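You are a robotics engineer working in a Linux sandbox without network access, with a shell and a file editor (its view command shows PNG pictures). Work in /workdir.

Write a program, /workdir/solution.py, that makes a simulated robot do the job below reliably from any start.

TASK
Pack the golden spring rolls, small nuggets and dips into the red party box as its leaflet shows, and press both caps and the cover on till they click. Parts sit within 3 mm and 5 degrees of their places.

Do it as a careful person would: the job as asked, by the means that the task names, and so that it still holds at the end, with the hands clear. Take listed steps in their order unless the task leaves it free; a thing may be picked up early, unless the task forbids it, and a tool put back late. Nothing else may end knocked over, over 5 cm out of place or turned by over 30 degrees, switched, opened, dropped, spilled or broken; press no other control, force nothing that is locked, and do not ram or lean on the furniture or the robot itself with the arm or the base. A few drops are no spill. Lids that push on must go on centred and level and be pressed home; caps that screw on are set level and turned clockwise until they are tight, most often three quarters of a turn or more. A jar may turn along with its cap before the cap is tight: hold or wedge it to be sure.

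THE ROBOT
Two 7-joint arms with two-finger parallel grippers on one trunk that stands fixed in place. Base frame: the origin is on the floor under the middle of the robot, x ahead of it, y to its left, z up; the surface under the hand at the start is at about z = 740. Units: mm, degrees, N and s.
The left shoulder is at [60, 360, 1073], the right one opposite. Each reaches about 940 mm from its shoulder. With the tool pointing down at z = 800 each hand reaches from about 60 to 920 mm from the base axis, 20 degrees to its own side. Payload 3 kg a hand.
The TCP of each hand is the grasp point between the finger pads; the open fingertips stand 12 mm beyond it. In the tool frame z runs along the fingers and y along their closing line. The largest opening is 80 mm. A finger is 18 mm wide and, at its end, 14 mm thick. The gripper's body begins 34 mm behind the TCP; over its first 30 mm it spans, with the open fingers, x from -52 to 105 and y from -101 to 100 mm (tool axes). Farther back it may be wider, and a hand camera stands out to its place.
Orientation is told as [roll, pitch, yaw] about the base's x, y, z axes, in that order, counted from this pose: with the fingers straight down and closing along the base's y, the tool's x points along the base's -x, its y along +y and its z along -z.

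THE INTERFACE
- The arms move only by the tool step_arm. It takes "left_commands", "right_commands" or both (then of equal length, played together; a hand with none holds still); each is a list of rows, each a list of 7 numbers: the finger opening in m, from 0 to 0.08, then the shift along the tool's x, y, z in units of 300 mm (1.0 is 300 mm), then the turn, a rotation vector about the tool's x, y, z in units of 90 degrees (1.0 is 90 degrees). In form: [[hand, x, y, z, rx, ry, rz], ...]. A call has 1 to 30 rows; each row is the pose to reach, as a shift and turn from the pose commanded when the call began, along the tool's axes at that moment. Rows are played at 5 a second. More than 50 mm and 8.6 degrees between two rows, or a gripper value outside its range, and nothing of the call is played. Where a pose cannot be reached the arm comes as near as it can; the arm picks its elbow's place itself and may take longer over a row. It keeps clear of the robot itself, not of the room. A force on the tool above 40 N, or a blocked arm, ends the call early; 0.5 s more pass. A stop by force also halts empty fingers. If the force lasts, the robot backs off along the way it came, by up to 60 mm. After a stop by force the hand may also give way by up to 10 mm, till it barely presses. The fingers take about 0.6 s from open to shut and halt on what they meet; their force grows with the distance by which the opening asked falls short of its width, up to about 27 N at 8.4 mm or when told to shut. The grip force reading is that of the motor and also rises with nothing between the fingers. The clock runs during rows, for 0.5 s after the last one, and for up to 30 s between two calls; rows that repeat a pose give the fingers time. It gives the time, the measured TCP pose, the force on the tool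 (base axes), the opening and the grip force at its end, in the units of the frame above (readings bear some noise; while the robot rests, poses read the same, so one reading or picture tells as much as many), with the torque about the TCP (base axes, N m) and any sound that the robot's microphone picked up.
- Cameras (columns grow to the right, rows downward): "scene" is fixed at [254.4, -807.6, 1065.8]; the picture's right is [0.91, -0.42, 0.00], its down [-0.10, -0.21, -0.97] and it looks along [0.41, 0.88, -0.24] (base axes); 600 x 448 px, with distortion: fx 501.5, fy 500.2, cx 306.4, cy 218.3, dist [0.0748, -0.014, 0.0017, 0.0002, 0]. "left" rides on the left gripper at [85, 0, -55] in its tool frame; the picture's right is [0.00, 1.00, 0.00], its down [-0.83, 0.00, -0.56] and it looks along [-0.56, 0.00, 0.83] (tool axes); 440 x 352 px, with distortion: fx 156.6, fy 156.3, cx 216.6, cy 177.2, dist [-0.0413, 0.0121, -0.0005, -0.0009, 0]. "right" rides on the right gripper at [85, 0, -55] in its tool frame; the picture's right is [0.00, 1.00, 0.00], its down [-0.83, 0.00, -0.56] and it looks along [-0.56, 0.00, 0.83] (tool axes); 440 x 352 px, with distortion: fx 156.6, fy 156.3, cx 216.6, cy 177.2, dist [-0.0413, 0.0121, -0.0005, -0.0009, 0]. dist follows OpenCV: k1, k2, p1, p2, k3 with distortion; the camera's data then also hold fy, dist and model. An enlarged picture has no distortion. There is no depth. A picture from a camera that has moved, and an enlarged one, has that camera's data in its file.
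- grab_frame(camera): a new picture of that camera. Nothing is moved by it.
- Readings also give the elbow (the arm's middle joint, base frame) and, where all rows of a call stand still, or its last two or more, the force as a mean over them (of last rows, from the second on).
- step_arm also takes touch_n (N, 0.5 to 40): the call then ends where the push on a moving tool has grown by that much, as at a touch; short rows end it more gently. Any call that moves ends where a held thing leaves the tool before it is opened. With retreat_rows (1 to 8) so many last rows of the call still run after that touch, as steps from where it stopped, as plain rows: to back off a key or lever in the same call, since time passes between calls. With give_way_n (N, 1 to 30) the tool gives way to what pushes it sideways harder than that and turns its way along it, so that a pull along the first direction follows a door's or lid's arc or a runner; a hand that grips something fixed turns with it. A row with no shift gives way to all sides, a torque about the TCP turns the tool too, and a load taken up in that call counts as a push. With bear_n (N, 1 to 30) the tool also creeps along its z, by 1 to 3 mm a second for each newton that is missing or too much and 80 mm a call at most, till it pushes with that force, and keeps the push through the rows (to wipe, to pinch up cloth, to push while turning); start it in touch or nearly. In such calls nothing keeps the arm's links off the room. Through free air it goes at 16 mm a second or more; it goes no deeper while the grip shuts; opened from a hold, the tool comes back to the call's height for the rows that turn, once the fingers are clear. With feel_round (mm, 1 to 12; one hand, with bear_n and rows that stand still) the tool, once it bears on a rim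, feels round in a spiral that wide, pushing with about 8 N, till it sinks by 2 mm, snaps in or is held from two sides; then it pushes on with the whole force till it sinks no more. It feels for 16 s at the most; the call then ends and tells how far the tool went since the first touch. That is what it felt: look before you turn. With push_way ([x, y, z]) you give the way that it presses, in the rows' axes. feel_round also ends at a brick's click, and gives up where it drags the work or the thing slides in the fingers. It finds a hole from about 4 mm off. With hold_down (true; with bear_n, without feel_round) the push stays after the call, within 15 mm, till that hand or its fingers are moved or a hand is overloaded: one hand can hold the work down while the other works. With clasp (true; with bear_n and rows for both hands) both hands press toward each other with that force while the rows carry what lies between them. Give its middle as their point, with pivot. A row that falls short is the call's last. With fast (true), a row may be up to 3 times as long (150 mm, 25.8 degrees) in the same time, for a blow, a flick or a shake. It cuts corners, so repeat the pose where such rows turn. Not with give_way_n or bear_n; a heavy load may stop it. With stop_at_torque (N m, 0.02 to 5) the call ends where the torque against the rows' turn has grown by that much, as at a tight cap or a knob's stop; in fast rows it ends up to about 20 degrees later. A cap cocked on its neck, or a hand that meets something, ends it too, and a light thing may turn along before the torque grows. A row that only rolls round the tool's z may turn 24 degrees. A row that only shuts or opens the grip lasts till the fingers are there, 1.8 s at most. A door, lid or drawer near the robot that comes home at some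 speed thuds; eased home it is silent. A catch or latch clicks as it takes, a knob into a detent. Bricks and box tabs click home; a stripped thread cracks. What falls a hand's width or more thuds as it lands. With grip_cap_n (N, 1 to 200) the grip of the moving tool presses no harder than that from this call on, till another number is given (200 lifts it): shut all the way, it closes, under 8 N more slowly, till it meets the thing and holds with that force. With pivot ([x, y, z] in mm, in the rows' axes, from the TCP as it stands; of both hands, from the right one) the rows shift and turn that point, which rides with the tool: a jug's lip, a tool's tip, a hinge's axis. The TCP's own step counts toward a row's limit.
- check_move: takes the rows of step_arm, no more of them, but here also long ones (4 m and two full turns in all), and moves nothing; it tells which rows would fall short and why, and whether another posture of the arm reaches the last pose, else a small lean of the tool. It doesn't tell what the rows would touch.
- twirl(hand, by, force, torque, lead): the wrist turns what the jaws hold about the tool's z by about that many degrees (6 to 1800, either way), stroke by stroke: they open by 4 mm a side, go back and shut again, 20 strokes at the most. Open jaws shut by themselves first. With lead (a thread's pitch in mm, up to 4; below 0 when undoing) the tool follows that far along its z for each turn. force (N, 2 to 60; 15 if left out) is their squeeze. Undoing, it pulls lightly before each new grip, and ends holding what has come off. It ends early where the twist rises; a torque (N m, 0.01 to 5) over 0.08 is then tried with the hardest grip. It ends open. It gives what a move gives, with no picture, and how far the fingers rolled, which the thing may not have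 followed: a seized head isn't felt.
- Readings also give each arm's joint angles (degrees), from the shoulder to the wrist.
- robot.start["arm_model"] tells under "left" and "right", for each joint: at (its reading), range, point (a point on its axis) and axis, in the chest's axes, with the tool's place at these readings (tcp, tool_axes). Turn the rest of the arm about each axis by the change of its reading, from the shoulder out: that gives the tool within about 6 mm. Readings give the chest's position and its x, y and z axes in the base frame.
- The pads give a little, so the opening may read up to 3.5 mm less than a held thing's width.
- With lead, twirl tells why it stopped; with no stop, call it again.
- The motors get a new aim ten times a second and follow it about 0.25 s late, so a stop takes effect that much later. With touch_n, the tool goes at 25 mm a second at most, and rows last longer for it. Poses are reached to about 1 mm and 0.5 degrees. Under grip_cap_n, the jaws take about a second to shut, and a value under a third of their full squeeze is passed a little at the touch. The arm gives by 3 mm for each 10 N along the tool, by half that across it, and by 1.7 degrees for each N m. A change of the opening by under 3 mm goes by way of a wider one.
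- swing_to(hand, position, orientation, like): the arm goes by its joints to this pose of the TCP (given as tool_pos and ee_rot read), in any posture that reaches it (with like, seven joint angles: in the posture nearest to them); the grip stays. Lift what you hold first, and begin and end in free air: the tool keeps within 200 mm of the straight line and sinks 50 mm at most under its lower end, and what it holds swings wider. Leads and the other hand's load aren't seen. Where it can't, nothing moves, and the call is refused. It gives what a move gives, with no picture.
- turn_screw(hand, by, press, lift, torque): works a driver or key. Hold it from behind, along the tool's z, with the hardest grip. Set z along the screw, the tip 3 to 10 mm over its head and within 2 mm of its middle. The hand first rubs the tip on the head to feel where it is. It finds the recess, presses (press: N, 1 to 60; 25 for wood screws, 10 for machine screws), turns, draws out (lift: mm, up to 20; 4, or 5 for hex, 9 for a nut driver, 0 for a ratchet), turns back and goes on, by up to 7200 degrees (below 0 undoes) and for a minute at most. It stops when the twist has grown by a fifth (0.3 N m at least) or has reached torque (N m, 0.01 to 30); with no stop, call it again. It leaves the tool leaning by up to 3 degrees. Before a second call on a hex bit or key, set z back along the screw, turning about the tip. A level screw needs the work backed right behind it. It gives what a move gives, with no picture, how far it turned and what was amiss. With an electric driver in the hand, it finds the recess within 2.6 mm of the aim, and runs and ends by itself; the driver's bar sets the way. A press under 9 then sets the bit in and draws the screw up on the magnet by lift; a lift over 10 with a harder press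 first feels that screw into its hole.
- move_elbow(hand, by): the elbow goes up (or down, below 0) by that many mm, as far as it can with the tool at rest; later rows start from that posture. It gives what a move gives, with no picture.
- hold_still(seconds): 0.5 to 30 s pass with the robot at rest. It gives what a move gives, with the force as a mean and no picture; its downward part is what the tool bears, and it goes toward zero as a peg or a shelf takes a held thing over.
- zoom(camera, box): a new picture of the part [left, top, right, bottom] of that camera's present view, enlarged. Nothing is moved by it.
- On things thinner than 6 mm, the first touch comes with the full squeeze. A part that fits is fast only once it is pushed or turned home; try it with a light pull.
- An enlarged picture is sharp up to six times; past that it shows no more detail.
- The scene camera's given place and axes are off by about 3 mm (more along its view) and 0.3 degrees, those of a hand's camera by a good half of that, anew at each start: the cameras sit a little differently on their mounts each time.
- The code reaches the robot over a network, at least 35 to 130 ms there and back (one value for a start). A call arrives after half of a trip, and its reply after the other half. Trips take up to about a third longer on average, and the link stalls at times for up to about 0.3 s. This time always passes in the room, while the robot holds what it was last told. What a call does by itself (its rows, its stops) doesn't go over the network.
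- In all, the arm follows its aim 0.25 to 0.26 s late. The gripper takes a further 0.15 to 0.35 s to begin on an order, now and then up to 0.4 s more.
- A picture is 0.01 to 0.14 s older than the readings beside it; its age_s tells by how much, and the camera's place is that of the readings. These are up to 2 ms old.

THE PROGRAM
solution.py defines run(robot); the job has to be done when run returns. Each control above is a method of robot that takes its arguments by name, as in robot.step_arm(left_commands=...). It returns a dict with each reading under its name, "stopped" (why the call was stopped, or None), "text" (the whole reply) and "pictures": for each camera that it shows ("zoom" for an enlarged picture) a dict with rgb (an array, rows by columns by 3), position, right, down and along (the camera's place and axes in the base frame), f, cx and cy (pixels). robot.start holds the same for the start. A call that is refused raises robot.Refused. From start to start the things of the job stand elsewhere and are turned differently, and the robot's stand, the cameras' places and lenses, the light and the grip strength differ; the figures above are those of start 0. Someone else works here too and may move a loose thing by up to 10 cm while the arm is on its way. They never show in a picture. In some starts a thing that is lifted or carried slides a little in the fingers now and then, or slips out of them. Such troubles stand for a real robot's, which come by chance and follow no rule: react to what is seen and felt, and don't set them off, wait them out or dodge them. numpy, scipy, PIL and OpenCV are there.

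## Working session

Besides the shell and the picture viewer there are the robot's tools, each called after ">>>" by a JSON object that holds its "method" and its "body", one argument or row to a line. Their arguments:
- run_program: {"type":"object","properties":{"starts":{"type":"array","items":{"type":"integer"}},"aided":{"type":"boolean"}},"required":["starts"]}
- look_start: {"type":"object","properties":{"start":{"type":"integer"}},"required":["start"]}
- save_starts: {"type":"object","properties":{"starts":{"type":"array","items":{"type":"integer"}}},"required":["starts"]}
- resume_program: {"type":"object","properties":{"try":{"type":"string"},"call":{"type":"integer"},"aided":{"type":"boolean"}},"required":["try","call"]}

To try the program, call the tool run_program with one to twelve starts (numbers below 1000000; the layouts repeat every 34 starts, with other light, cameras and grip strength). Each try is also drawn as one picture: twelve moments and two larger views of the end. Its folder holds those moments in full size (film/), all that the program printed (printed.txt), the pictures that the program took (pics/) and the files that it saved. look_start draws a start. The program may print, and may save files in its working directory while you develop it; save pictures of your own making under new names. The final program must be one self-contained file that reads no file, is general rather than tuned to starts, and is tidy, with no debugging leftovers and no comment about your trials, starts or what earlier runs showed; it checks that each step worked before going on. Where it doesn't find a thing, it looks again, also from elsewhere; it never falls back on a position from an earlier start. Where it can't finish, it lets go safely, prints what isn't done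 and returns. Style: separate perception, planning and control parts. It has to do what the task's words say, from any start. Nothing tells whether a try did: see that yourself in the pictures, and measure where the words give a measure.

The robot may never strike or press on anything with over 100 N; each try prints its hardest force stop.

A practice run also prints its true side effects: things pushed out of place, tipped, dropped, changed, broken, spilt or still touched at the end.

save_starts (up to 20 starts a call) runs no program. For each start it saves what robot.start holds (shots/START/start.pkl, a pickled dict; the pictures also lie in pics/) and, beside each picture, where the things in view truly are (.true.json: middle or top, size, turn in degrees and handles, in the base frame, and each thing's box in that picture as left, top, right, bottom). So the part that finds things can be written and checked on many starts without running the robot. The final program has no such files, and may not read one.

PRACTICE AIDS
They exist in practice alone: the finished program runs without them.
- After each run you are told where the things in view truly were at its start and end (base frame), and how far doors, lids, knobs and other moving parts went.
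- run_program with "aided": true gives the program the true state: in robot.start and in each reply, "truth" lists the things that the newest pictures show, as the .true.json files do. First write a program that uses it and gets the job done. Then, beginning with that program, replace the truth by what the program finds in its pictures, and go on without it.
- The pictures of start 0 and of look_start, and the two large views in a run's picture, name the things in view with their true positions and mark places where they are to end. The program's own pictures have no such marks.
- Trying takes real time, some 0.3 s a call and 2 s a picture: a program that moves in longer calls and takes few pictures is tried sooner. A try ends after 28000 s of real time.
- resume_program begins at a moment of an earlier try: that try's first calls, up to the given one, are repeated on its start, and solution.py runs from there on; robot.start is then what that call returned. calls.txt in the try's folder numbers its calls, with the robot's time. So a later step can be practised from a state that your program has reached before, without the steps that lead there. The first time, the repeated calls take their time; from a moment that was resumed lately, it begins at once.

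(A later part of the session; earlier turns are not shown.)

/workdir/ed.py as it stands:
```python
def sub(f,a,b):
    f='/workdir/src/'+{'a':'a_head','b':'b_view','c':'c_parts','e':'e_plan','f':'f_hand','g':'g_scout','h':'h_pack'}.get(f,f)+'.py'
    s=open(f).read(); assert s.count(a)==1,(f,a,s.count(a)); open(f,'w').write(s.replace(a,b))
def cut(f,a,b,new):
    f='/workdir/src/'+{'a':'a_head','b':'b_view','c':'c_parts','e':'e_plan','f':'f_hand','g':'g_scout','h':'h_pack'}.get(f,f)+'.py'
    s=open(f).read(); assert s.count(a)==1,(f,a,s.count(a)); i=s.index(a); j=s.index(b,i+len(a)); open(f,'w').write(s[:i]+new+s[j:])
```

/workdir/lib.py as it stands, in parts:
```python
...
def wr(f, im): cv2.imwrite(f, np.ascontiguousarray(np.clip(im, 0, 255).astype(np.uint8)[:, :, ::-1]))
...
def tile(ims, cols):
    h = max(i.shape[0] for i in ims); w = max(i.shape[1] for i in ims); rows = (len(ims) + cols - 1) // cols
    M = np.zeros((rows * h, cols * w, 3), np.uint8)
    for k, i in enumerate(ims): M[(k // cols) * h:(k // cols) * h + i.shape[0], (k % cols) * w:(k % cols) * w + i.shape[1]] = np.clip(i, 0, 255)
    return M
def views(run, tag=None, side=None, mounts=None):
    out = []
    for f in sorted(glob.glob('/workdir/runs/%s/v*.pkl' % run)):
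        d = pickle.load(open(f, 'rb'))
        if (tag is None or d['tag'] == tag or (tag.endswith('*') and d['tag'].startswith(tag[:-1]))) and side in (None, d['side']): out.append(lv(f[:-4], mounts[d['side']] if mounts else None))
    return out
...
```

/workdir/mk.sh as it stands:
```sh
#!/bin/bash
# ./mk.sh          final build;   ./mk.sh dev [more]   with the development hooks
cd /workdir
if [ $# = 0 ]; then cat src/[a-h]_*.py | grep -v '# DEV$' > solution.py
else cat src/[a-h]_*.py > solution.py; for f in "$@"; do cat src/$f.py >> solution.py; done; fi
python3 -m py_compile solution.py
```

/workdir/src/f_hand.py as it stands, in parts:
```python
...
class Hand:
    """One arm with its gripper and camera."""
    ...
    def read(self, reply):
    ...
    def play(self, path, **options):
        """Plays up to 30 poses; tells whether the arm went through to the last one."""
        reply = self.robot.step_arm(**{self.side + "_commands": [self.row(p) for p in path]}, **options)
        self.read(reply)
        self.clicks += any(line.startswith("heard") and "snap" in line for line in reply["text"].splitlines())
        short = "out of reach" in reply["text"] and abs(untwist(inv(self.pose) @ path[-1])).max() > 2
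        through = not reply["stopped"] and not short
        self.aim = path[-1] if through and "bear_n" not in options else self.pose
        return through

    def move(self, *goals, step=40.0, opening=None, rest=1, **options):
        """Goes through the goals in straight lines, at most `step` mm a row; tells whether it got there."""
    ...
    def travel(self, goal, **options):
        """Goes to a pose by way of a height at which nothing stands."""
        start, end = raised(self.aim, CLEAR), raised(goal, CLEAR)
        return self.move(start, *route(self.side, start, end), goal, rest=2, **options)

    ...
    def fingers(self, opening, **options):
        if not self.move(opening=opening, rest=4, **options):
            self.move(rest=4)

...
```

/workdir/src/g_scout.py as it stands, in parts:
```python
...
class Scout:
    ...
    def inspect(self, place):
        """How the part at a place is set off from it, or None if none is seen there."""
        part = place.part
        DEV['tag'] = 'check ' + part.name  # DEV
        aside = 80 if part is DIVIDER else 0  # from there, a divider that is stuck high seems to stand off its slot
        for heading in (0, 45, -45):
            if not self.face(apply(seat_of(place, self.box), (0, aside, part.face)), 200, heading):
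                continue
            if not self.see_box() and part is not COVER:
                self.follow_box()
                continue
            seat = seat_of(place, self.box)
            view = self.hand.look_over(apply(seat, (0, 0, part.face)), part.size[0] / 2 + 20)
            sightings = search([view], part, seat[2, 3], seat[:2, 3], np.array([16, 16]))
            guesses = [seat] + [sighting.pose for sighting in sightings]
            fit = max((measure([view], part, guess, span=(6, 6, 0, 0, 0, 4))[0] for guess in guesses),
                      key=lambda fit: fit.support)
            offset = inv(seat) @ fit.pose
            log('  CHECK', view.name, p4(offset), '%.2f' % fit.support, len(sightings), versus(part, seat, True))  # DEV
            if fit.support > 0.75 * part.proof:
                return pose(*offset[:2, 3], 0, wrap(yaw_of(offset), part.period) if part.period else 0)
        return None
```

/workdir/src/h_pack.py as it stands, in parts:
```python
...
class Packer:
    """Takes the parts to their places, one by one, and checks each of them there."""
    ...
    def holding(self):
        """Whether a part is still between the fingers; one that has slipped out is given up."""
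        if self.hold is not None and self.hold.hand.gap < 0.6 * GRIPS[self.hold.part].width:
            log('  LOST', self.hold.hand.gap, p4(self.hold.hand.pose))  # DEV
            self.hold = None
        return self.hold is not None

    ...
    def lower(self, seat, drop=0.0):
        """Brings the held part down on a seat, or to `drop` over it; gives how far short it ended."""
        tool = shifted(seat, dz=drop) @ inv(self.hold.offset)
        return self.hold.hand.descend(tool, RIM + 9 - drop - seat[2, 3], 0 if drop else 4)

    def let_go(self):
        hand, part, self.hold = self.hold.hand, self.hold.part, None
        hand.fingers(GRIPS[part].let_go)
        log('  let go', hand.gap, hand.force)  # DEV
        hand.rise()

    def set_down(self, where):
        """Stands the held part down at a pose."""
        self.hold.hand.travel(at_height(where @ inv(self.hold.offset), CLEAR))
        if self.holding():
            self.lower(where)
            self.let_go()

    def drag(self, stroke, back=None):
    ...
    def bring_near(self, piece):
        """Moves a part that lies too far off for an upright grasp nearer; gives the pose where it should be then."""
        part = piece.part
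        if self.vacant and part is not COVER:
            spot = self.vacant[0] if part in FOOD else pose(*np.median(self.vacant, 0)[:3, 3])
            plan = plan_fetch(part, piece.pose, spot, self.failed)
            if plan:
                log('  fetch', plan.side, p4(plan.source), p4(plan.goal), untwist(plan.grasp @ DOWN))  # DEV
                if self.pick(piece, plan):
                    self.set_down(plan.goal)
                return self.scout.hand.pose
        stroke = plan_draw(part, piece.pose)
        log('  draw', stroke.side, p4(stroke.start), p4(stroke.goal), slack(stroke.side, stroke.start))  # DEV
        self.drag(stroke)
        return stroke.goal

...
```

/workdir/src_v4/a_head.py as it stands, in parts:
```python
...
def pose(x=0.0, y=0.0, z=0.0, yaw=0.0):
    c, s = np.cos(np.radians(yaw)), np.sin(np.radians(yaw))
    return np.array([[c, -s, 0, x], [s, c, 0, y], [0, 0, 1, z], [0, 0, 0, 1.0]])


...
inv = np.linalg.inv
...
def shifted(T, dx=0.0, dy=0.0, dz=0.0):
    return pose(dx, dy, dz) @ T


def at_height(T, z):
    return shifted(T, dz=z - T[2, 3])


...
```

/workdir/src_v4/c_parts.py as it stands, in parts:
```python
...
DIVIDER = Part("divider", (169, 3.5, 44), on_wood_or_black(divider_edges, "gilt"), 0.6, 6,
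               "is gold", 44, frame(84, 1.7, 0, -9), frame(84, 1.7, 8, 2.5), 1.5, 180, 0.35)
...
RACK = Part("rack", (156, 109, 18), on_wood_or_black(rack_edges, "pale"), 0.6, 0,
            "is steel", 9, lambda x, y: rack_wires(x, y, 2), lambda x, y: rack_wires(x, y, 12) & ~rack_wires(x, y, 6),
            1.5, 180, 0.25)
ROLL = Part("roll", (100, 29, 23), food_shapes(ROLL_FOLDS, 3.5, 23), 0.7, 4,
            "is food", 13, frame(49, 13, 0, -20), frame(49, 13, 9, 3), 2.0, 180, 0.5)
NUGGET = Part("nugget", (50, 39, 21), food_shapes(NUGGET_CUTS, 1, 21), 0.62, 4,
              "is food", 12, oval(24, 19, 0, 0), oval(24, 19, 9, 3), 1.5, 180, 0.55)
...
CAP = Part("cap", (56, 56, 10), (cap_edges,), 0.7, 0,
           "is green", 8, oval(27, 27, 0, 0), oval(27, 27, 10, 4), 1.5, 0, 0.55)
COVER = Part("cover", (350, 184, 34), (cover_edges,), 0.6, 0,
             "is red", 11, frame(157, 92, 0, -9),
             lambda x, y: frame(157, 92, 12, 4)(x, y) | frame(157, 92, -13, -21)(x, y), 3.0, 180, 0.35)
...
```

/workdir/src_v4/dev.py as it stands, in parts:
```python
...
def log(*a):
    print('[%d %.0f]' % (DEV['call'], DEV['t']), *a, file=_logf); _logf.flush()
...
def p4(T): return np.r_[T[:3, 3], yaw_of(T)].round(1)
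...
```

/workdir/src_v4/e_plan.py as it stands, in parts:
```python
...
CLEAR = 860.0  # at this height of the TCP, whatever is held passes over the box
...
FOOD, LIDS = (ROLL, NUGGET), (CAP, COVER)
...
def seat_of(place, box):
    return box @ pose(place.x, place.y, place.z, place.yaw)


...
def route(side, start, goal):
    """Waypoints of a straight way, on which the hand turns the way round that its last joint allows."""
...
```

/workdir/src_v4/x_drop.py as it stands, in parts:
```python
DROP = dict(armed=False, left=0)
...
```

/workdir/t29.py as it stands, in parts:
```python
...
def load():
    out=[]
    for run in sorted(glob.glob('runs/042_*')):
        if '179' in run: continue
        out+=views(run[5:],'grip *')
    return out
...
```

```bash
cd /workdir && python3 - <<'EOF'
from ed import *
sub('f','''        self.clicks += any(''','''        if "left the tool" in reply["text"]:  # the gap tells of the loss only once the fingers have shut
            self.read(self.robot.hold_still(seconds=1.5))
        self.clicks += any(''')
sub('g','''            if fit.support > 0.75 * part.proof:
                return pose(''','''            if fit.support > 0.75 * part.proof and (sightings or part is RACK):  # steel shows no hue in the box
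                return pose(''')
sub('h','''    def set_down(self, where):
        """Stands the held part down at a pose."""
        self.hold.hand.travel(at_height(where @ inv(self.hold.offset), CLEAR))
        if self.holding():
            self.lower(where)
            self.let_go()
''','''    def set_down(self, *spots):
        """Stands the held part down at the first of these poses where nothing is in its way, else at the last."""
        for spot in spots:
            self.hold.hand.travel(at_height(spot @ inv(self.hold.offset), CLEAR))
            if not self.holding() or self.lower(spot) < 10 or not self.holding():
                break
        if self.holding():
            self.let_go()
''')
sub('h','''            spot = self.vacant[0] if part in FOOD else''','''            self.vacant.append(self.vacant.pop(0))
            spot = self.vacant[-1] if part in FOOD else''')
sub('h','''                    self.set_down(plan.goal)
''','''                    self.set_down(plan.goal, self.hold.source)
''')
EOF
grep -h -A12 "  fetch" runs/0{28,33,50}*/log.txt | grep "  fetch" | awk '{print $4}' | sort | uniq -c;  for f in runs/0{28,33,50}*/log.txt; do awk '/==/{p=$4} /  fetch/{print p}' $f; done | sort | uniq -c; sed -n '/left the tool/,+14p' runs/033_start145/log.txt | sed 's/  */ /g' | cut -c1-170; sed -n '/left the tool/,+10p' runs/028_start105/log.txt | sed 's/  */ /g' | cut -c1-170;  grep -B6 -A14 LOST runs/050_start256/log.txt | sed 's/  */ /g' | cut -c1-170
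```

```text
      2 left
     42 right
     37 cap
      2 chili
      5 mustard
[524 929] ! ['stopped in row 3 (right hand): the held thing left the tool; the commanded pose is now the measured one']
[525 930] gap 50.0 [ 0.6 -0.2 -0.8]
[529 935] box v097 [-0.2 -0.4 0. 0.1] 0.80 0.80 [0.9 0.5 0.3] T[-0.4 0.6 0. 0.1] t0
[529 935] held T[0.8 0.1 0.3 0. ] t1
[534 944] descend [ 0.2 -0.2 0.5 -0.1 -0. 0.2] [-0.2 1.1 -1.4]
[535 946] let go 52.0 [-0.4 -0.5 0.3]
[539 952] box v098 [ 1.1 2.3 0. -0.2] 0.98 0.98 [1. 0.7 0.5] T[-0.4 -0.7 0. 0.2] t0
[540 952] CHECK v099 [ 0.1 1. 0. -0. ] 1.00 1 T[0.4 1.2 0. 0. ] t0
[540 952] == chili dip (116.9, -42.5, 4, 214, 7)
[540 952] sightings chili dip [(0.88, 754.0, 77.5)]
[544 963] close chili dip v100 0.95 [754.5 76.4 739.4 -0. ] 1.00 0 T[ 0.5 -0.4 0.6 -0. ] t0
[544 963] plan ('left', array([754.5, 76.4, 775.4, -40. ]), array([548.8, -0.6, 780. , -54.2]))
[546 966] over z 739.5 0.17
[546 966] over v101 [754.3 76.5 740. -0. ] 0.99 T[ 0.7 -0.5 0. -0. ] t0 alone 0.98 [ 0.1 0.1 0. -0. ]
[553 980] descend [-0.2 -0.2 0.9 0.1 0.3 -0.1] [ 0. 0. -0.9]
[288 551] ! ['stopped in row 1 (right hand): the held thing left the tool; the commanded pose is now the measured one']
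[289 552] gap 27.5 [ 0.4 0.5 -0.4]
[293 559] box v060 [-0.5 0.5 0. -0.1] 0.76 0.76 [2. 1.2 1. ] T[1.1 0.4 0. 0.2] t0
[293 559] held T[-0.4 -0.2 0.5 -0.1] t1
[301 569] descend [ 0.3 -0.2 0.3 0.1 0.1 0.1] [-0.3 -0.3 -1. ]
[302 570] let go 32.6 [0.4 0.7 0.2]
[308 582] box v061 [0.1 0.3 0. 0. ] 0.92 0.92 [0.8 0.6 0.4] T[0.5 0.5 0. 0.1] t0
[309 582] CHECK v062 [-0.2 0. 0. 0. ] 0.94 1 T[0.5 0.4 0. 0.1] t0
[309 582] NUDGE [-0.2 0. 0. 0. ]
[313 595] ! ['stopped in row 7 (left hand): TOUCH now ']
[313 595] descend [-0.1 -0.5 -0.5 0. 0. -0.3] [-0.6 -0.2 -0.7]
[825 1472] close cover v168 0.86 [688.3 481.9 740.5 0.8] 0.99 0 T?
[825 1472] plan ('left', array([688.3, 481.9, 769.5, 0.8]), array([559. , 84.6, 813. , -88.6]))
[827 1475] over z 740.5 0.04
[827 1475] over v169 [688.4 481.9 740. 0.8] 0.93 T? alone 1.00 [ 1. 0. 0. -0.]
[835 1493] descend [ 0.1 0.2 0. 0.2 0.2 -0.2] [-0.4 0.3 1.5]
[836 1495] gap 13.9 [-0.7 -0.3 1. ]
[838 1498] LOST 0.0 [687.7 481.3 860.6 1. ]
[840 1500] around cover [[687.3, 480.9]]
[842 1503] close cover v171 0.88 [688.2 480.9 740.5 1. ] 1.00 0 T?
[842 1503] plan ('left', array([688.2, 480.9, 769.5, 1. ]), array([559. , 84.6, 813. , -88.6]))
[844 1506] over z 740.6 0.04
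[844 1506] over v172 [688.3 480.9 740. 1. ] 0.93 T? alone 0.99 [ 1. -0. 0. -0.]
[848 1514] descend [ 0.3 0.1 -0.5 0. 0. -0. ] [-0.3 -0.5 -0.1]
[849 1516] gap 13.8 [-0.9 -0.2 1.6]
[853 1522] follow box v173 [-0.3 -0.3 0. 0.2] 0.79 [0.8 0.6 0.4] T[ 0.9 -0.8 0. -0.6] t0
[854 1528] held T?
[860 1535] ! ['stopped in row 7 (left hand): TOUCH now ']
[860 1535] descend [-0.3 0.1 -3.5 -0. -0.1 -0.1] [-0.2 0.2 -0.7]
[861 1536] press [558.8 84.6 817. ] [-0.5 -0.8 -0.7]
[862 1537] press [558.8 84.6 816.9] [-0.2 0.6 2.8]
[863 1539] ! ['heard: snap']
```

```bash
cd /workdir && python3 - <<'EOF'
from ed import *
sub('h','''            self.vacant.append(self.vacant.pop(0))
''','''            self.vacant.append(self.vacant.pop(0))  # the spots take turns, in case one is blocked
''')
EOF
cat src/x_drop.py
cat > src/x_drop3.py <<'EOF'


_pack, _approach, _rise = Packer.pack, Packer.approach, Hand.rise
X = dict(mode=None, rng=None, packer=None)
def _drop(hand):
    log('TEST DROP', X['mode'], p4(hand.pose)); X['mode'] = None
    hand.fingers(hand.gap + 8); hand.fingers(0)
def _pack2(self, place):
    if X['rng'] is None: X['rng'] = np.random.default_rng(int(self.scout.box[0, 3] * 100))
    X['packer'] = self; r = X['rng'].random()
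    X['mode'] = {DIVIDER: None, RACK: 'lift', ROLL: 'lift' if r < .4 else 'carry' if r < .65 else None,
                 NUGGET: 'lift' if r < .25 else 'carry' if r < .5 else None, CAP: 'lift' if r < .6 else 'carry',
                 COVER: None}.get(place.part, 'lift' if r < .6 else None)
    return _pack(self, place)
def _rise2(self):
    if X['mode'] == 'lift' and X['packer'].hold is not None:
        self.move(shifted(self.aim, dz=X['rng'].uniform(25, 60)), step=20); _drop(self)
    return _rise(self)
def _approach2(self, place):
    if X['mode'] == 'carry':
        hand = self.hold.hand
        way = route(hand.side, hand.aim, at_height(seat_of(place, self.scout.box) @ inv(self.hold.offset), CLEAR))
        hand.move(*way[:X['rng'].integers(1, len(way) + 1)]); _drop(hand)
    return _approach(self, place)
Packer.pack, Packer.approach, Hand.rise = _pack2, _approach2, _rise2
EOF
./mk.sh dev x_drop3
```

```text
DROP = dict(armed=False, left=0)
_approach = Packer.approach
def _approach2(self, place):
    if DROP['left'] > 0:
        DROP['left'] -= 1
        h = self.hold.hand; goal = at_height(seat_of(place, self.scout.box) @ inv(self.hold.offset), CLEAR)
        path = [h.aim] + route(h.side, h.aim, goal) + [goal] * 3
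        k = int(DROP['rng'].integers(0, len(path) - 3)); rows = []
        for i, p in enumerate(path[:k + 3]):
            h.opening = 0 if i < k else GRIPS[place.part].let_go; rows.append(h.row(p))
        h.read(h.robot.step_arm(**{h.side + '_commands': rows})); h.aim = h.pose
        h.fingers(0); log('  TEST DROP row', k, 'of', len(path))
    return _approach(self, place)
Packer.approach = _approach2
def run(robot):
    robot = Spy(robot)
    DROP['rng'] = np.random.default_rng(int(abs(robot.start['left_tool_pos'][0]) * 10) + 7)
    p = Packer(robot); s = p.scout
    s.find_box()
    for side in ("right", "left"): s.calibrate(side)
    try:
        for place in LEAFLET[:2]:
            DROP['left'] = 1
            p.pack(place)
            print('packed', place.x)
    except Unfinished as e: print(e)
    p.stand_back()
```

>>> {"method": "run_program", "body": {
  "starts": [204,207,210,213,216],
  "aided": true
}}

```text
start 204: the program ran to its end; ended at 870 s after 453 calls; force stops 0; side effects: none; picture: runs/051_start204/film.png
truly, at the start (base frame, mm): party box middle [557.0, 101.0, 766.0], turned -81.0 degrees; gold divider middle [552.0, 340.0, 768.0], turned -102.0 degrees; gold divider middle [546.0, 310.0, 768.0], turned -102.0 degrees; roll rack middle [751.0, 271.0, 749.0], turned 3.0 degrees; golden spring roll middle [503.0, -166.0, 755.0], turned 13.0 degrees; golden spring roll middle [515.0, -213.0, 755.0], turned 8.0 degrees; golden spring roll middle [520.0, -261.0, 755.0], turned 12.0 degrees; golden spring roll middle [532.0, -307.0, 755.0], turned 7.0 degrees; small nugget middle [601.0, -157.0, 754.0], turned 18.0 degrees; small nugget middle [612.0, -220.0, 754.0], turned 0.0 degrees; small nugget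 middle [624.0, -283.0, 754.0], turned 14.0 degrees; small nugget middle [668.0, -145.0, 754.0], turned 4.0 degrees; small nugget middle [679.0, -208.0, 754.0], turned 22.0 degrees; small nugget middle [691.0, -271.0, 754.0], turned 7.0 degrees; chili dip cup middle [725.0, 114.0, 756.0], turned -82.0 degrees; mustard dip cup middle [739.0, -35.0, 756.0], turned -117.0 degrees
truly, at the end (base frame, mm): party box middle [557.0, 101.0, 766.0], turned -81.0 degrees; gold divider middle [569.0, 20.0, 766.0], turned -81.0 degrees; gold divider middle [551.0, 133.0, 766.0], turned -81.0 degrees; roll rack middle [543.0, 192.0, 753.0], turned 99.0 degrees; golden spring roll middle [600.0, 201.0, 763.0], turned -81.0 degrees; golden spring roll middle [562.0, 195.0, 763.0], turned -81.0 degrees; golden spring roll middle [551.0, 59.0, 780.0], turned -48.0 degrees; golden spring roll middle [524.0, 190.0, 763.0], turned -81.0 degrees; small nugget middle [601.0, -157.0, 754.0], turned 18.0 degrees; small nugget middle [612.0, -220.0, 754.0], turned 0.0 degrees; small nugget middle [624.0, -283.0, 754.0], turned 14.0 degrees; small nugget middle [668.0, -145.0, 754.0], turned 4.0 degrees; small nugget middle [679.0, -208.0, 754.0], turned 22.0 degrees; small nugget middle [691.0, -271.0, 754.0], turned 7.0 degrees; chili dip cup middle [725.0, 114.0, 756.0], turned -82.0 degrees; mustard dip cup middle [739.0, -35.0, 756.0], turned -117.0 degrees
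Stopped: no roll was found
Not done: the roll at (-92, -57) in the box is not packed.
Not done: the nugget at (-3, 57) in the box is not packed.
Not done: the nugget at (53, 57) in the box is not packed.
Not done: the nugget at (-3, 0) in the box is not packed.
Not done: the nugget at (53, 0) in the box is not packed.
Not done: the nugget at (-3, -57) in the box is not packed.
Not done: the nugget at (53, -57) in the box is not packed.
Not done: the mustard dip at (117, 42) in the box is not packed.
Not done: the chili dip at (117, -42) in the box is not packed.
Not done: the cap at (117, 42) in the box is not packed.
Not done: the cap at (117, -42) in the box is not packed.
Not done: the cover at (0, 0) in the box is not packed.

start 207: the program ran to its end; ended at 1122 s after 625 calls; force stops 0; side effects: none; picture: runs/051_start207/film.png
truly, at the start (base frame, mm): party box middle [579.0, 99.0, 766.0], turned -90.0 degrees; gold divider middle [558.0, 333.0, 768.0], turned -94.0 degrees; gold divider middle [556.0, 303.0, 768.0], turned -94.0 degrees; roll rack middle [761.0, 190.0, 749.0], turned 0.0 degrees; golden spring roll middle [551.0, -123.0, 755.0], turned -1.0 degrees; golden spring roll middle [551.0, -171.0, 755.0], turned -6.0 degrees; golden spring roll middle [544.0, -218.0, 755.0], turned -2.0 degrees; golden spring roll middle [544.0, -266.0, 755.0], turned -7.0 degrees; small nugget middle [648.0, -138.0, 754.0], turned 4.0 degrees; small nugget middle [644.0, -201.0, 754.0], turned -14.0 degrees; small nugget middle [639.0, -265.0, 754.0], turned 0.0 degrees; small nugget middle [716.0, -143.0, 754.0], turned -10.0 degrees; small nugget middle [711.0, -206.0, 754.0], turned 8.0 degrees; small nugget middle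 [707.0, -270.0, 754.0], turned -7.0 degrees; chili dip cup middle [736.0, 61.0, 756.0], turned -97.0 degrees; mustard dip cup middle [752.0, -32.0, 756.0], turned -76.0 degrees
truly, at the end (base frame, mm): party box middle [579.0, 100.0, 766.0], turned -90.0 degrees; gold divider middle [579.0, 132.0, 766.0], turned -90.0 degrees; gold divider middle [578.0, 18.0, 766.0], turned -90.0 degrees; roll rack middle [579.0, 192.0, 753.0], turned -90.0 degrees; golden spring roll middle [522.0, 192.0, 763.0], turned -90.0 degrees; golden spring roll middle [560.0, 192.0, 763.0], turned -90.0 degrees; golden spring roll middle [635.0, 192.0, 763.0], turned -90.0 degrees; golden spring roll middle [598.0, 191.0, 763.0], turned -90.0 degrees; small nugget middle [636.0, 102.0, 754.0], turned -1.0 degrees; small nugget middle [579.0, 103.0, 754.0], turned 0.0 degrees; small nugget middle [636.0, 47.0, 754.0], turned 1.0 degrees; small nugget middle [719.0, -140.0, 754.0], turned -11.0 degrees; small nugget middle [696.0, -175.0, 754.0], turned 5.0 degrees; small nugget middle [707.0, -270.0, 754.0], turned -7.0 degrees; chili dip cup middle [736.0, 61.0, 756.0], turned -97.0 degrees; mustard dip cup middle [752.0, -32.0, 756.0], turned -76.0 degrees
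Stopped: a nugget could not be set in its place
Not done: the nugget at (53, 0) in the box is not packed.
Not done: the nugget at (-3, -57) in the box is not packed.
Not done: the nugget at (53, -57) in the box is not packed.
Not done: the mustard dip at (117, 42) in the box is not packed.
Not done: the chili dip at (117, -42) in the box is not packed.
Not done: the cap at (117, 42) in the box is not packed.
Not done: the cap at (117, -42) in the box is not packed.
Not done: the cover at (0, 0) in the box is not packed.

start 210: the program ran to its end; ended at 1729 s after 906 calls; force stops 0; side effects: none; picture: runs/051_start210/film.png
truly, at the start (base frame, mm): party box middle [579.0, 115.0, 766.0], turned -92.0 degrees; gold divider middle [654.0, 345.0, 768.0], turned -95.0 degrees; gold divider middle [651.0, 315.0, 768.0], turned -95.0 degrees; roll rack middle [761.0, 183.0, 749.0], turned -4.0 degrees; golden spring roll middle [493.0, -113.0, 755.0], turned -12.0 degrees; golden spring roll middle [484.0, -160.0, 755.0], turned -17.0 degrees; golden spring roll middle [469.0, -206.0, 755.0], turned -13.0 degrees; golden spring roll middle [459.0, -253.0, 755.0], turned -18.0 degrees; small nugget middle [586.0, -145.0, 754.0], turned -7.0 degrees; small nugget middle [570.0, -207.0, 754.0], turned -25.0 degrees; small nugget middle [553.0, -269.0, 754.0], turned -11.0 degrees; small nugget middle [652.0, -163.0, 754.0], turned -21.0 degrees; small nugget middle [635.0, -224.0, 754.0], turned -3.0 degrees; small nugget middle [619.0, -286.0, 754.0], turned -18.0 degrees; chili dip cup middle [759.0, 56.0, 756.0], turned -79.0 degrees; mustard dip cup middle [766.0, -31.0, 756.0], turned -93.0 degrees
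truly, at the end (base frame, mm): party box middle [579.0, 115.0, 766.0], turned -92.0 degrees; gold divider middle [576.0, 33.0, 766.0], turned -92.0 degrees; gold divider middle [580.0, 147.0, 766.0], turned -92.0 degrees; roll rack middle [583.0, 207.0, 753.0], turned -92.0 degrees; golden spring roll middle [526.0, 208.0, 763.0], turned -92.0 degrees; golden spring roll middle [602.0, 207.0, 763.0], turned -92.0 degrees; golden spring roll middle [640.0, 204.0, 763.0], turned -92.0 degrees; golden spring roll middle [564.0, 208.0, 763.0], turned -92.0 degrees; small nugget middle [636.0, 116.0, 754.0], turned -3.0 degrees; small nugget middle [634.0, 59.0, 754.0], turned -2.0 degrees; small nugget middle [579.0, 118.0, 754.0], turned -2.0 degrees; small nugget middle [520.0, 65.0, 754.0], turned -1.0 degrees; small nugget middle [523.0, 120.0, 754.0], turned -2.0 degrees; small nugget middle [577.0, 62.0, 754.0], turned -1.0 degrees; dip cup cap middle [532.0, 0.0, 775.0], turned -38.0 degrees; dip cup cap middle [618.0, -4.0, 775.0], turned -35.0 degrees

start 213: the program ran to its end; ended at 1748 s after 944 calls; force stops 0; side effects: none; picture: runs/051_start213/film.png
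truly, at the start (base frame, mm): party box middle [586.0, 119.0, 766.0], turned -88.0 degrees; gold divider middle [586.0, 342.0, 768.0], turned -79.0 degrees; gold divider middle [592.0, 313.0, 768.0], turned -79.0 degrees; roll rack middle [771.0, 206.0, 749.0], turned -6.0 degrees; golden spring roll middle [506.0, -143.0, 755.0], turned 2.0 degrees; golden spring roll middle [509.0, -191.0, 755.0], turned -3.0 degrees; golden spring roll middle [505.0, -239.0, 755.0], turned 1.0 degrees; golden spring roll middle [508.0, -287.0, 755.0], turned -4.0 degrees; small nugget middle [604.0, -152.0, 754.0], turned 7.0 degrees; small nugget middle [603.0, -216.0, 754.0], turned -11.0 degrees; small nugget middle [603.0, -280.0, 754.0], turned 3.0 degrees; small nugget middle [672.0, -153.0, 754.0], turned -7.0 degrees; small nugget middle [671.0, -217.0, 754.0], turned 11.0 degrees; small nugget middle [671.0, -281.0, 754.0], turned -4.0 degrees; chili dip cup middle [755.0, 76.0, 756.0], turned -75.0 degrees; mustard dip cup middle [764.0, -66.0, 756.0], turned -76.0 degrees
truly, at the end (base frame, mm): party box middle [587.0, 117.0, 766.0], turned -88.0 degrees; gold divider middle [586.0, 149.0, 766.0], turned -88.0 degrees; gold divider middle [589.0, 35.0, 766.0], turned -88.0 degrees; roll rack middle [585.0, 208.0, 753.0], turned -88.0 degrees; golden spring roll middle [642.0, 210.0, 763.0], turned -87.0 degrees; golden spring roll middle [604.0, 209.0, 763.0], turned -88.0 degrees; golden spring roll middle [566.0, 208.0, 763.0], turned -88.0 degrees; golden spring roll middle [528.0, 207.0, 763.0], turned -89.0 degrees; small nugget middle [643.0, 121.0, 754.0], turned 1.0 degrees; small nugget middle [586.0, 120.0, 754.0], turned 2.0 degrees; small nugget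 middle [589.0, 64.0, 754.0], turned 3.0 degrees; small nugget middle [531.0, 63.0, 754.0], turned 3.0 degrees; small nugget middle [645.0, 66.0, 754.0], turned 2.0 degrees; small nugget middle [530.0, 118.0, 754.0], turned 3.0 degrees; dip cup cap middle [549.0, -1.0, 775.0], turned -151.0 degrees; dip cup cap middle [633.0, 1.0, 775.0], turned -53.0 degrees

start 216: the program ran to its end; ended at 1828 s after 1064 calls; force stops 0; side effects: none; picture: runs/051_start216/film.png
truly, at the start (base frame, mm): party box middle [584.0, 113.0, 766.0], turned -82.0 degrees; gold divider middle [598.0, 340.0, 768.0], turned -88.0 degrees; gold divider middle [599.0, 310.0, 768.0], turned -88.0 degrees; roll rack middle [769.0, 197.0, 749.0], turned -4.0 degrees; golden spring roll middle [529.0, -147.0, 755.0], turned 0.0 degrees; golden spring roll middle [529.0, -195.0, 755.0], turned -5.0 degrees; golden spring roll middle [524.0, -243.0, 755.0], turned -1.0 degrees; golden spring roll middle [525.0, -291.0, 755.0], turned -6.0 degrees; small nugget middle [626.0, -160.0, 754.0], turned 5.0 degrees; small nugget middle [623.0, -224.0, 754.0], turned -13.0 degrees; small nugget middle [620.0, -288.0, 754.0], turned 1.0 degrees; small nugget middle [694.0, -163.0, 754.0], turned -9.0 degrees; small nugget middle [691.0, -227.0, 754.0], turned 9.0 degrees; small nugget middle [688.0, -291.0, 754.0], turned -6.0 degrees; chili dip cup middle [756.0, 41.0, 756.0], turned -81.0 degrees; mustard dip cup middle [784.0, -51.0, 756.0], turned -108.0 degrees
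truly, at the end (base frame, mm): party box middle [582.0, 114.0, 766.0], turned -83.0 degrees; gold divider middle [578.0, 146.0, 766.0], turned -83.0 degrees; gold divider middle [593.0, 33.0, 766.0], turned -83.0 degrees; roll rack middle [575.0, 204.0, 753.0], turned -81.0 degrees; golden spring roll middle [632.0, 214.0, 763.0], turned -81.0 degrees; golden spring roll middle [527.0, -192.0, 755.0], turned -7.0 degrees; golden spring roll middle [609.0, 188.0, 778.0], turned -76.0 degrees; golden spring roll middle [570.0, 198.0, 769.0], turned -110.0 degrees; small nugget middle [626.0, -160.0, 754.0], turned 5.0 degrees; small nugget middle [623.0, -224.0, 754.0], turned -13.0 degrees; small nugget middle [620.0, -288.0, 754.0], turned 1.0 degrees; small nugget middle [694.0, -163.0, 754.0], turned -9.0 degrees; small nugget middle [691.0, -227.0, 754.0], turned 9.0 degrees; small nugget middle [688.0, -291.0, 754.0], turned -6.0 degrees; chili dip cup middle [756.0, 41.0, 756.0], turned -81.0 degrees; mustard dip cup middle [784.0, -51.0, 756.0], turned -108.0 degrees
Stopped: a roll could not be set in its place
Not done: the roll at (-92, 19) in the box lies 22.4 mm and 29 degrees off.
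Not done: the roll at (-92, -19) in the box is not packed.
Not done: the roll at (-92, -57) in the box is not packed.
Not done: the nugget at (-3, 57) in the box is not packed.
Not done: the nugget at (53, 57) in the box is not packed.
Not done: the nugget at (-3, 0) in the box is not packed.
Not done: the nugget at (53, 0) in the box is not packed.
Not done: the nugget at (-3, -57) in the box is not packed.
Not done: the nugget at (53, -57) in the box is not packed.
Not done: the mustard dip at (117, 42) in the box is not packed.
Not done: the chili dip at (117, -42) in the box is not packed.
Not done: the cap at (117, 42) in the box is not packed.
Not done: the cap at (117, -42) in the box is not packed.
Not done: the cover at (0, 0) in the box is not packed.
```

```bash
cd /workdir && for s in 204 207 210 213 216; do echo "## $s"; grep -E "==|TEST|thud|FAILED|CAUGHT" runs/051_start$s/log.txt | awk '/==/{p=$4;next} {print p, $0}' | sed 's/  */ /g' | cut -c1-110 | head -24; done; sed -n '/TEST DROP/,$p' runs/051_start207/log.txt | tail -45 | sed 's/  */ /g' | cut -c1-160 | head -30
```

```text
## 204
rack [110 215] PICK FAILED [-0.1 -0.2 0. -0.1 0.1 -0.1] [ 0.6 -0.7 -0.4]
rack [127 247] TEST DROP lift [778. 238.5 787.9 -86.8]
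roll [229 439] TEST DROP carry [550. 54.7 861.1 127.2]
roll [231 445] PUT FAILED False [550.2 54.4 861.2 127.2]
roll [298 572] TEST DROP lift [ 532.1 -306.9 800.4 -173.4]
## 207
rack [109 197] TEST DROP lift [760.5 189.6 788.5 -90.7]
roll [162 299] TEST DROP lift [ 544.3 -218.5 799.6 -2.8]
roll [262 490] TEST DROP lift [ 551.2 -170.8 820.1 -6.6]
nugget [418 771] TEST DROP lift [ 638.2 -265.6 806. -0.9]
nugget [462 855] TEST DROP lift [ 642.9 -202.9 792.6 -14.2]
nugget [510 941] TEST DROP carry [ 695.3 -176.4 860.5 6.7]
nugget [511 942] ! ['heard: thud']
nugget [512 946] PUT FAILED False [ 695.3 -176.4 860.5 6.6]
nugget [520 960] PICK FAILED [ -0.5 -0.4 -13.5 -0.3 0.1 -0.1] [-0.4 0. -0.6]
nugget [534 980] PICK FAILED [ 0.1 -0.7 -13.6 -0.3 -0.2 0.3] [0.4 0. 0.3]
nugget [546 999] PICK FAILED [ 0.6 0.6 -13.5 0. -0.2 0. ] [-0.4 0.1 0.5]
nugget [557 1016] PICK FAILED [ -0.3 -0.1 -13.9 -0. 0.3 0.1] [0.3 0.3 0.8]
nugget [570 1035] PICK FAILED [ -1. -0.6 -13.7 -0.1 0.2 -0. ] [-0.6 -0.6 -0.1]
nugget [580 1051] PICK FAILED [ 0.4 0.5 -13.2 0.1 0. 0.1] [-1.1 0.2 -0.3]
nugget [594 1072] PICK FAILED [ -0.8 -0.2 -13.3 -0.2 -0.3 -0.2] [-0.2 0. 0.2]
nugget [605 1090] PICK FAILED [ -0.3 -0.2 -12.7 -0.2 -0. 0.2] [ 0.1 0.2 -0.2]
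nugget [619 1112] PICK FAILED [ -0.6 0.1 -12.6 0. 0. -0.3] [ 0.5 -0.1 0. ]
## 210
rack [120 220] TEST DROP lift [760.8 183.1 799.9 -93.6]
roll [167 316] TEST DROP lift [ 468.4 -205.7 799.9 -12.7]
roll [270 507] TEST DROP lift [ 459. -254.1 817.1 -16.9]
roll [339 644] TEST DROP lift [ 493.3 -112.2 817.2 -11.9]
nugget [393 747] TEST DROP lift [ 584.6 -146.2 791.4 -6.1]
nugget [438 835] TEST DROP lift [ 569. -207.5 795.9 -24.6]
nugget [486 924] TEST DROP lift [ 551.9 -270.1 794.4 -11.8]
nugget [616 1168] TEST DROP lift [ 650.3 -162.6 817.9 -20.8]
mustard [666 1265] TEST DROP lift [765.6 -31.8 821.6 29.9]
cap [769 1460] TEST DROP carry [616.8 -3.1 858.4 53.5]
cap [771 1467] PUT FAILED False [616.8 -3.3 858.6 53.5]
cap [797 1522] TEST DROP carry [730.8 -97.6 859.7 -14.6]
cap [798 1524] ! ['heard: thud']
cap [799 1530] PUT FAILED False [731. -97.9 859.6 -14.6]
## 213
rack [111 210] TEST DROP lift [771.9 206. 814.5 -96.4]
roll [164 311] TEST DROP lift [ 506.5 -142.6 806.9 2.3]
roll [233 431] TEST DROP lift [ 508.9 -190.6 813.3 -2.7]
roll [308 570] TEST DROP lift [ 504.4 -238.3 807.4 1. ]
roll [385 707] TEST DROP lift [ 508.1 -286.1 821.2 176. ]
nugget [604 1115] TEST DROP carry [528.5 60.6 857.5 2.3]
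nugget [606 1121] PUT FAILED False [528.6 60.5 857.5 2.2]
mustard [633 1177] TEST DROP lift [765.1 -65.9 834.3 30.1]
chili [679 1260] TEST DROP lift [754.2 76.5 834.7 -30.1]
cap [759 1403] TEST DROP carry [ 604.3 -180. 859.2 26.1]
cap [760 1405] ! ['heard: thud']
cap [761 1410] PUT FAILED False [ 604.3 -180. 859.2 26.5]
cap [800 1472] TEST DROP lift [ 782.1 -209.3 814.3 0.4]
## 216
rack [121 215] TEST DROP lift [768.6 197.2 805.4 -94.5]
roll [176 324] TEST DROP carry [619.5 180.1 860. -76.1]
roll [178 330] PUT FAILED False [619.6 179.8 860.2 -76.1]
roll [262 480] CAUGHT (0, 0) 7.300000000000068
roll [268 488] CAUGHT (1.8, 0) 8.0
roll [375 683] CAUGHT (0, 0) 12.399999999999977
roll [379 689] CAUGHT (1.8, 0) 11.600000000000023
roll [385 697] CAUGHT (-1.8, 0) 11.799999999999955
roll [391 704] CAUGHT (0, 1.8) 12.799999999999955
roll [394 709] CAUGHT (0, -1.8) 11.200000000000045
roll [398 715] CAUGHT (3.6, 0) 11.899999999999977
roll [404 723] CAUGHT (-3.6, 0) 11.799999999999955
roll [410 730] CAUGHT (0, 3.6) 12.899999999999977
roll [416 738] CAUGHT (0, -3.6) 10.799999999999955
roll [416 738] PUT FAILED True [547.2 203.7 797.8 -82.7]
roll [452 806] CAUGHT (0, 0) 11.5
roll [455 811] CAUGHT (1.8, 0) 11.800000000000068
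roll [461 818] CAUGHT (-1.8, 0) 11.700000000000045
roll [467 826] CAUGHT (0, 1.8) 11.800000000000068
roll [471 832] CAUGHT (0, -1.8) 10.700000000000045
roll [474 837] CAUGHT (3.6, 0) 11.5
roll [478 843] CAUGHT (-3.6, 0) 11.600000000000023
roll [482 848] CAUGHT (0, 3.6) 12.399999999999977
roll [485 854] CAUGHT (0, -3.6) 9.800000000000068
[554 1008] over v116 [ 695.1 -175.9 744. 5.4] 0.65 T[ 1. 0.8 -0.5 -0.4] t0 alone 0.57 [-0.5 -0.2 0. -0.8]
[557 1016] ! ['stopped in row 14 (right hand): TOUCH no']
[557 1016] descend [ -0.3 -0.1 -13.9 -0. 0.3 0.1] [0.3 0.3 0.8]
[557 1016] PICK FAILED [ -0.3 -0.1 -13.9 -0. 0.3 0.1] [0.3 0.3 0.8]
[561 1021] around nugget [[695.8, -175.3], [716.8, -140.8], [706.3, -268.3]]
[563 1023] close nugget v118 0.79 [ 695.1 -176.1 743.1 5. ] 0.78 8 T[1. 1. 0.4 0. ] t0
[563 1023] plan ('right', array([ 695.1, -176.1, 762.6, 5. ]), array([578.7, 47. , 763.5, -0.3]))
[565 1026] over z 743.3 0.24
[565 1026] over v119 [ 695. -176. 744. 5.1] 0.72 T[ 1.1 0.9 -0.5 -0.1] t0 alone 0.58 [-0.1 0.1 0. -0.6]
[570 1035] ! ['stopped in row 14 (right hand): TOUCH no']
[570 1035] descend [ -1. -0.6 -13.7 -0.1 0.2 -0. ] [-0.6 -0.6 -0.1]
[570 1035] PICK FAILED [ -1. -0.6 -13.7 -0.1 0.2 -0. ] [-0.6 -0.6 -0.1]
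[574 1040] around nugget [[695.6, -174.1], [718.1, -139.6], [706.1, -268.6]]
[576 1042] close nugget v121 0.80 [ 695.3 -175.6 743. 4.3] 0.78 8 T[0.8 0.5 0.5 0.7] t0
[576 1042] plan ('right', array([ 695.3, -175.6, 762.5, 4.3]), array([578.7, 47. , 763.5, -0.3]))
[578 1044] over z 742.3 0.25
[578 1044] over v122 [ 695. -175.8 744. 5.4] 0.62 T[ 1. 0.7 -0.5 -0.4] t0 alone 0.57 [-0.6 -0.4 0. -1.3]
[580 1051] ! ['stopped in row 14 (right hand): TOUCH no']
[580 1051] descend [ 0.4 0.5 -13.2 0.1 0. 0.1] [-1.1 0.2 -0.3]
[580 1051] PICK FAILED [ 0.4 0.5 -13.2 0.1 0. 0.1] [-1.1 0.2 -0.3]
[584 1056] around nugget [[694.3, -175.1], [718.3, -140.6], [706.3, -269.6]]
[586 1058] close nugget v124 0.79 [ 695.3 -175.8 743. 5.1] 0.82 8 T[ 0.8 0.8 0.5 -0.1] t0
[586 1058] plan ('right', array([ 695.3, -175.8, 762.5, 5.1]), array([578.7, 47. , 763.5, -0.3]))
[588 1061] over z 742.8 0.25
[588 1061] over v125 [ 695.1 -175.9 744. 5.3] 0.67 T[ 1. 0.8 -0.5 -0.3] t0 alone 0.60 [-0.3 -0.2 0. -1. ]
[594 1072] ! ['stopped in row 14 (right hand): TOUCH no']
[594 1072] descend [ -0.8 -0.2 -13.3 -0.2 -0.3 -0.2] [-0.2 0. 0.2]
[594 1072] PICK FAILED [ -0.8 -0.2 -13.3 -0.2 -0.3 -0.2] [-0.2 0. 0.2]
[598 1077] around nugget [[694.3, -175.3], [718.3, -139.3], [706.3, -268.3]]
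[600 1079] close nugget v127 0.80 [ 695.3 -175.8 742.9 5.3] 0.78 8 T[ 0.7 0.7 0.6 -0.3] t0
```

```bash
cd /workdir && python3 - <<'EOF'
from lib import *
ims=[]
for run,tag,k in (('051_start204','around*',-1),('051_start204','close*',-1),('051_start207','close*',-1),('051_start207','over*',-1),('051_start216','check*',-1),('051_start216','around*',0)):
    v=views(run,tag)[k]; im=cv2.resize(v.raw,(560,448)); cv2.putText(im,run[-3:]+' '+v.d['tag']+' '+v.name[-4:],(5,440),0,0.6,(255,255,0),2); ims.append(im)
wr('o.png',tile(ims,3))
EOF
```

```text
(no output)
```

View /workdir/o.png

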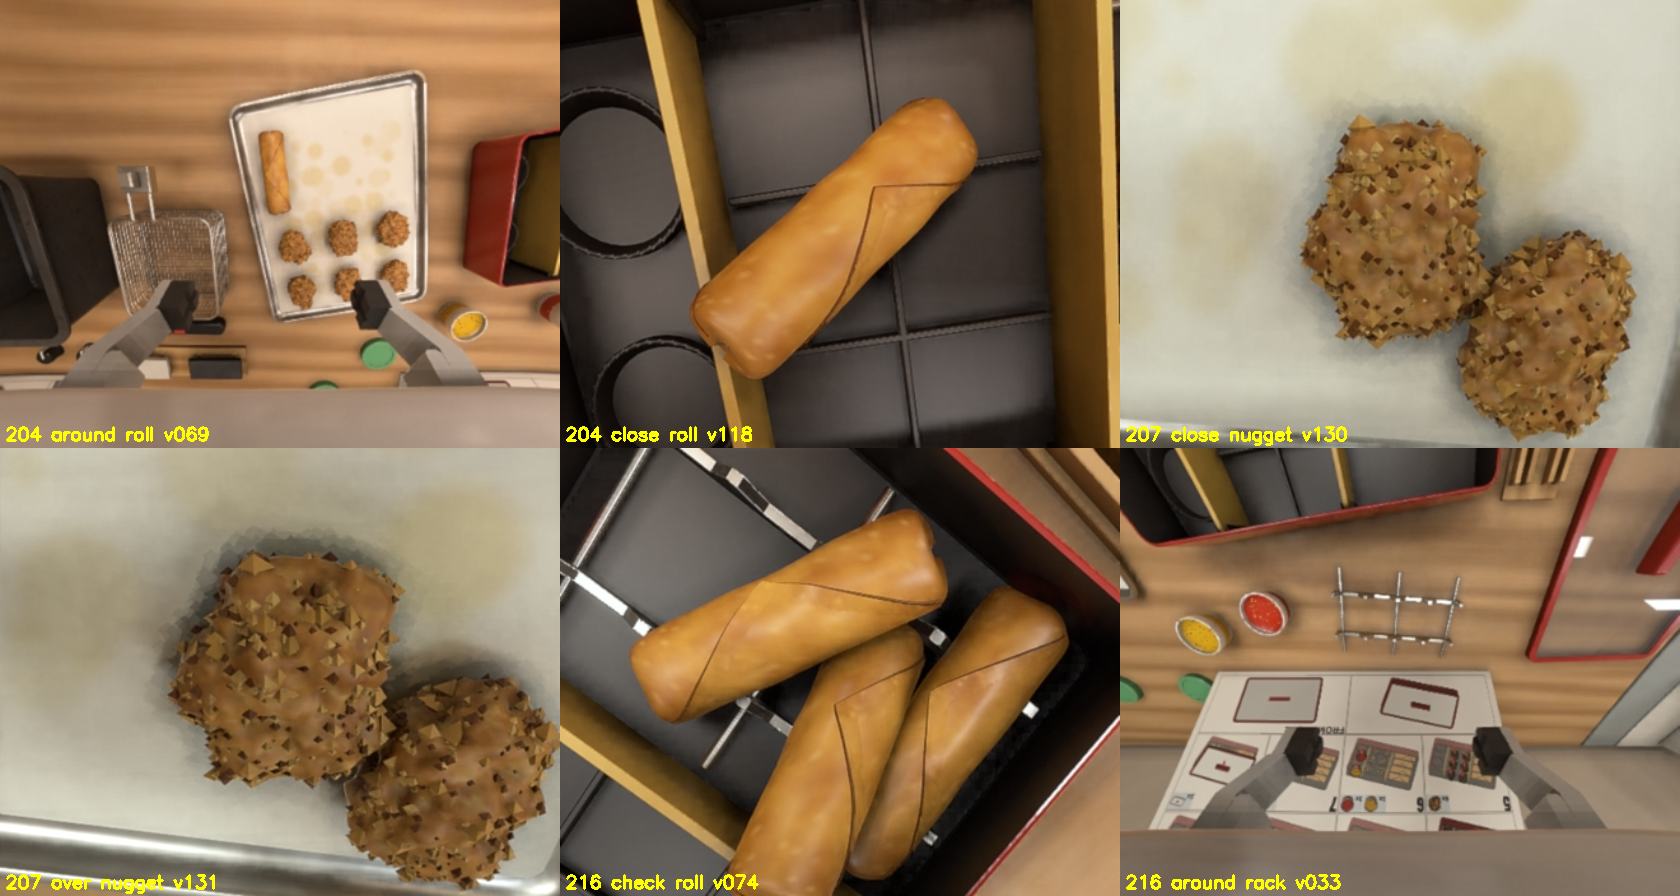

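```bash
cd /workdir && grep -c "left the tool" runs/0[01]*/log.txt runs/02[0-7]*/log.txt 2>/dev/null | grep -v ':0'; python3 - <<'EOF'
import glob,pickle,numpy as np,re
for run in sorted(glob.glob('/workdir/runs/02[5-8]*')+glob.glob('/workdir/runs/033*')+glob.glob('/workdir/runs/05*')):
    D=[pickle.load(open(f,'rb')) for f in sorted(glob.glob(run+'/v*.pkl'))]
    if not D or not D[0]['truth']: continue
    known=[]; out=[]
    for k,d in enumerate(D):
        box=[t for t in d['truth'] if t['name']=='party box']
        if box: B=np.array(box[0]['centre'])
        for t in d['truth']:
            c=np.array(t['centre'])
            same=[q for q in known if q[0]==t['name']]
            near=min((np.linalg.norm(q[1]-c) for q in same),default=0)
            if near>8 and k>6 and (t['name']=='party box' or not(abs(c[0]-B[0])<95 and abs(c[1]-B[1])<155)):
                if not ('dip' in t['name'] and c[2]>748 and c[1]<-100):
                    out.append('%s v%d(%s) moved>=%.0f to %s'%(t['name'][-12:],k+1,d['tag'],near,c.round().tolist()))
            if near>2 or not same: known.append((t['name'],c))
    print(run[14:],out[:4])
EOF
```

```text
runs/011_start36/log.txt:1
runs/011_start41/log.txt:1
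runs/013_start37/log.txt:1
runs/014_start44/log.txt:1
runs/014_start50/log.txt:1
runs/017_start69/log.txt:1
runs/017_start79/log.txt:1
025_start70 []
026_start75 []
027_start34 []
027_start37 []
027_start39 []
027_start43 []
027_start46 []
027_start50 []
028_start102 []
028_start105 []
028_start108 []
028_start111 ['roll rack v32(around rack) moved>=60 to [751.0, 263.0, 749.0]']
028_start112 []
028_start114 []
028_start117 []
028_start120 ['roll rack v32(around rack) moved>=27 to [773.0, 174.0, 749.0]']
033_start137 []
033_start138 ['party box v9(cal) moved>=52 to [510.0, 114.0, 766.0]']
033_start140 []
033_start143 []
033_start145 []
033_start149 []
033_start152 []
033_start155 []
050_start179 []
050_start23 []
050_start25 []
050_start256 []
050_start348 []
050_start384 []
050_start385 []
050_start393 []
051_start204 ['roll rack v32(around rack) moved>=42 to [778.0, 239.0, 749.0]']
051_start207 ['small nugget v105(around nugget) moved>=34 to [696.0, -175.0, 754.0]']
051_start210 []
051_start213 ['tard dip cup v121(around mustard dip) moved>=11 to [755.0, -72.0, 756.0]']
051_start216 []
```

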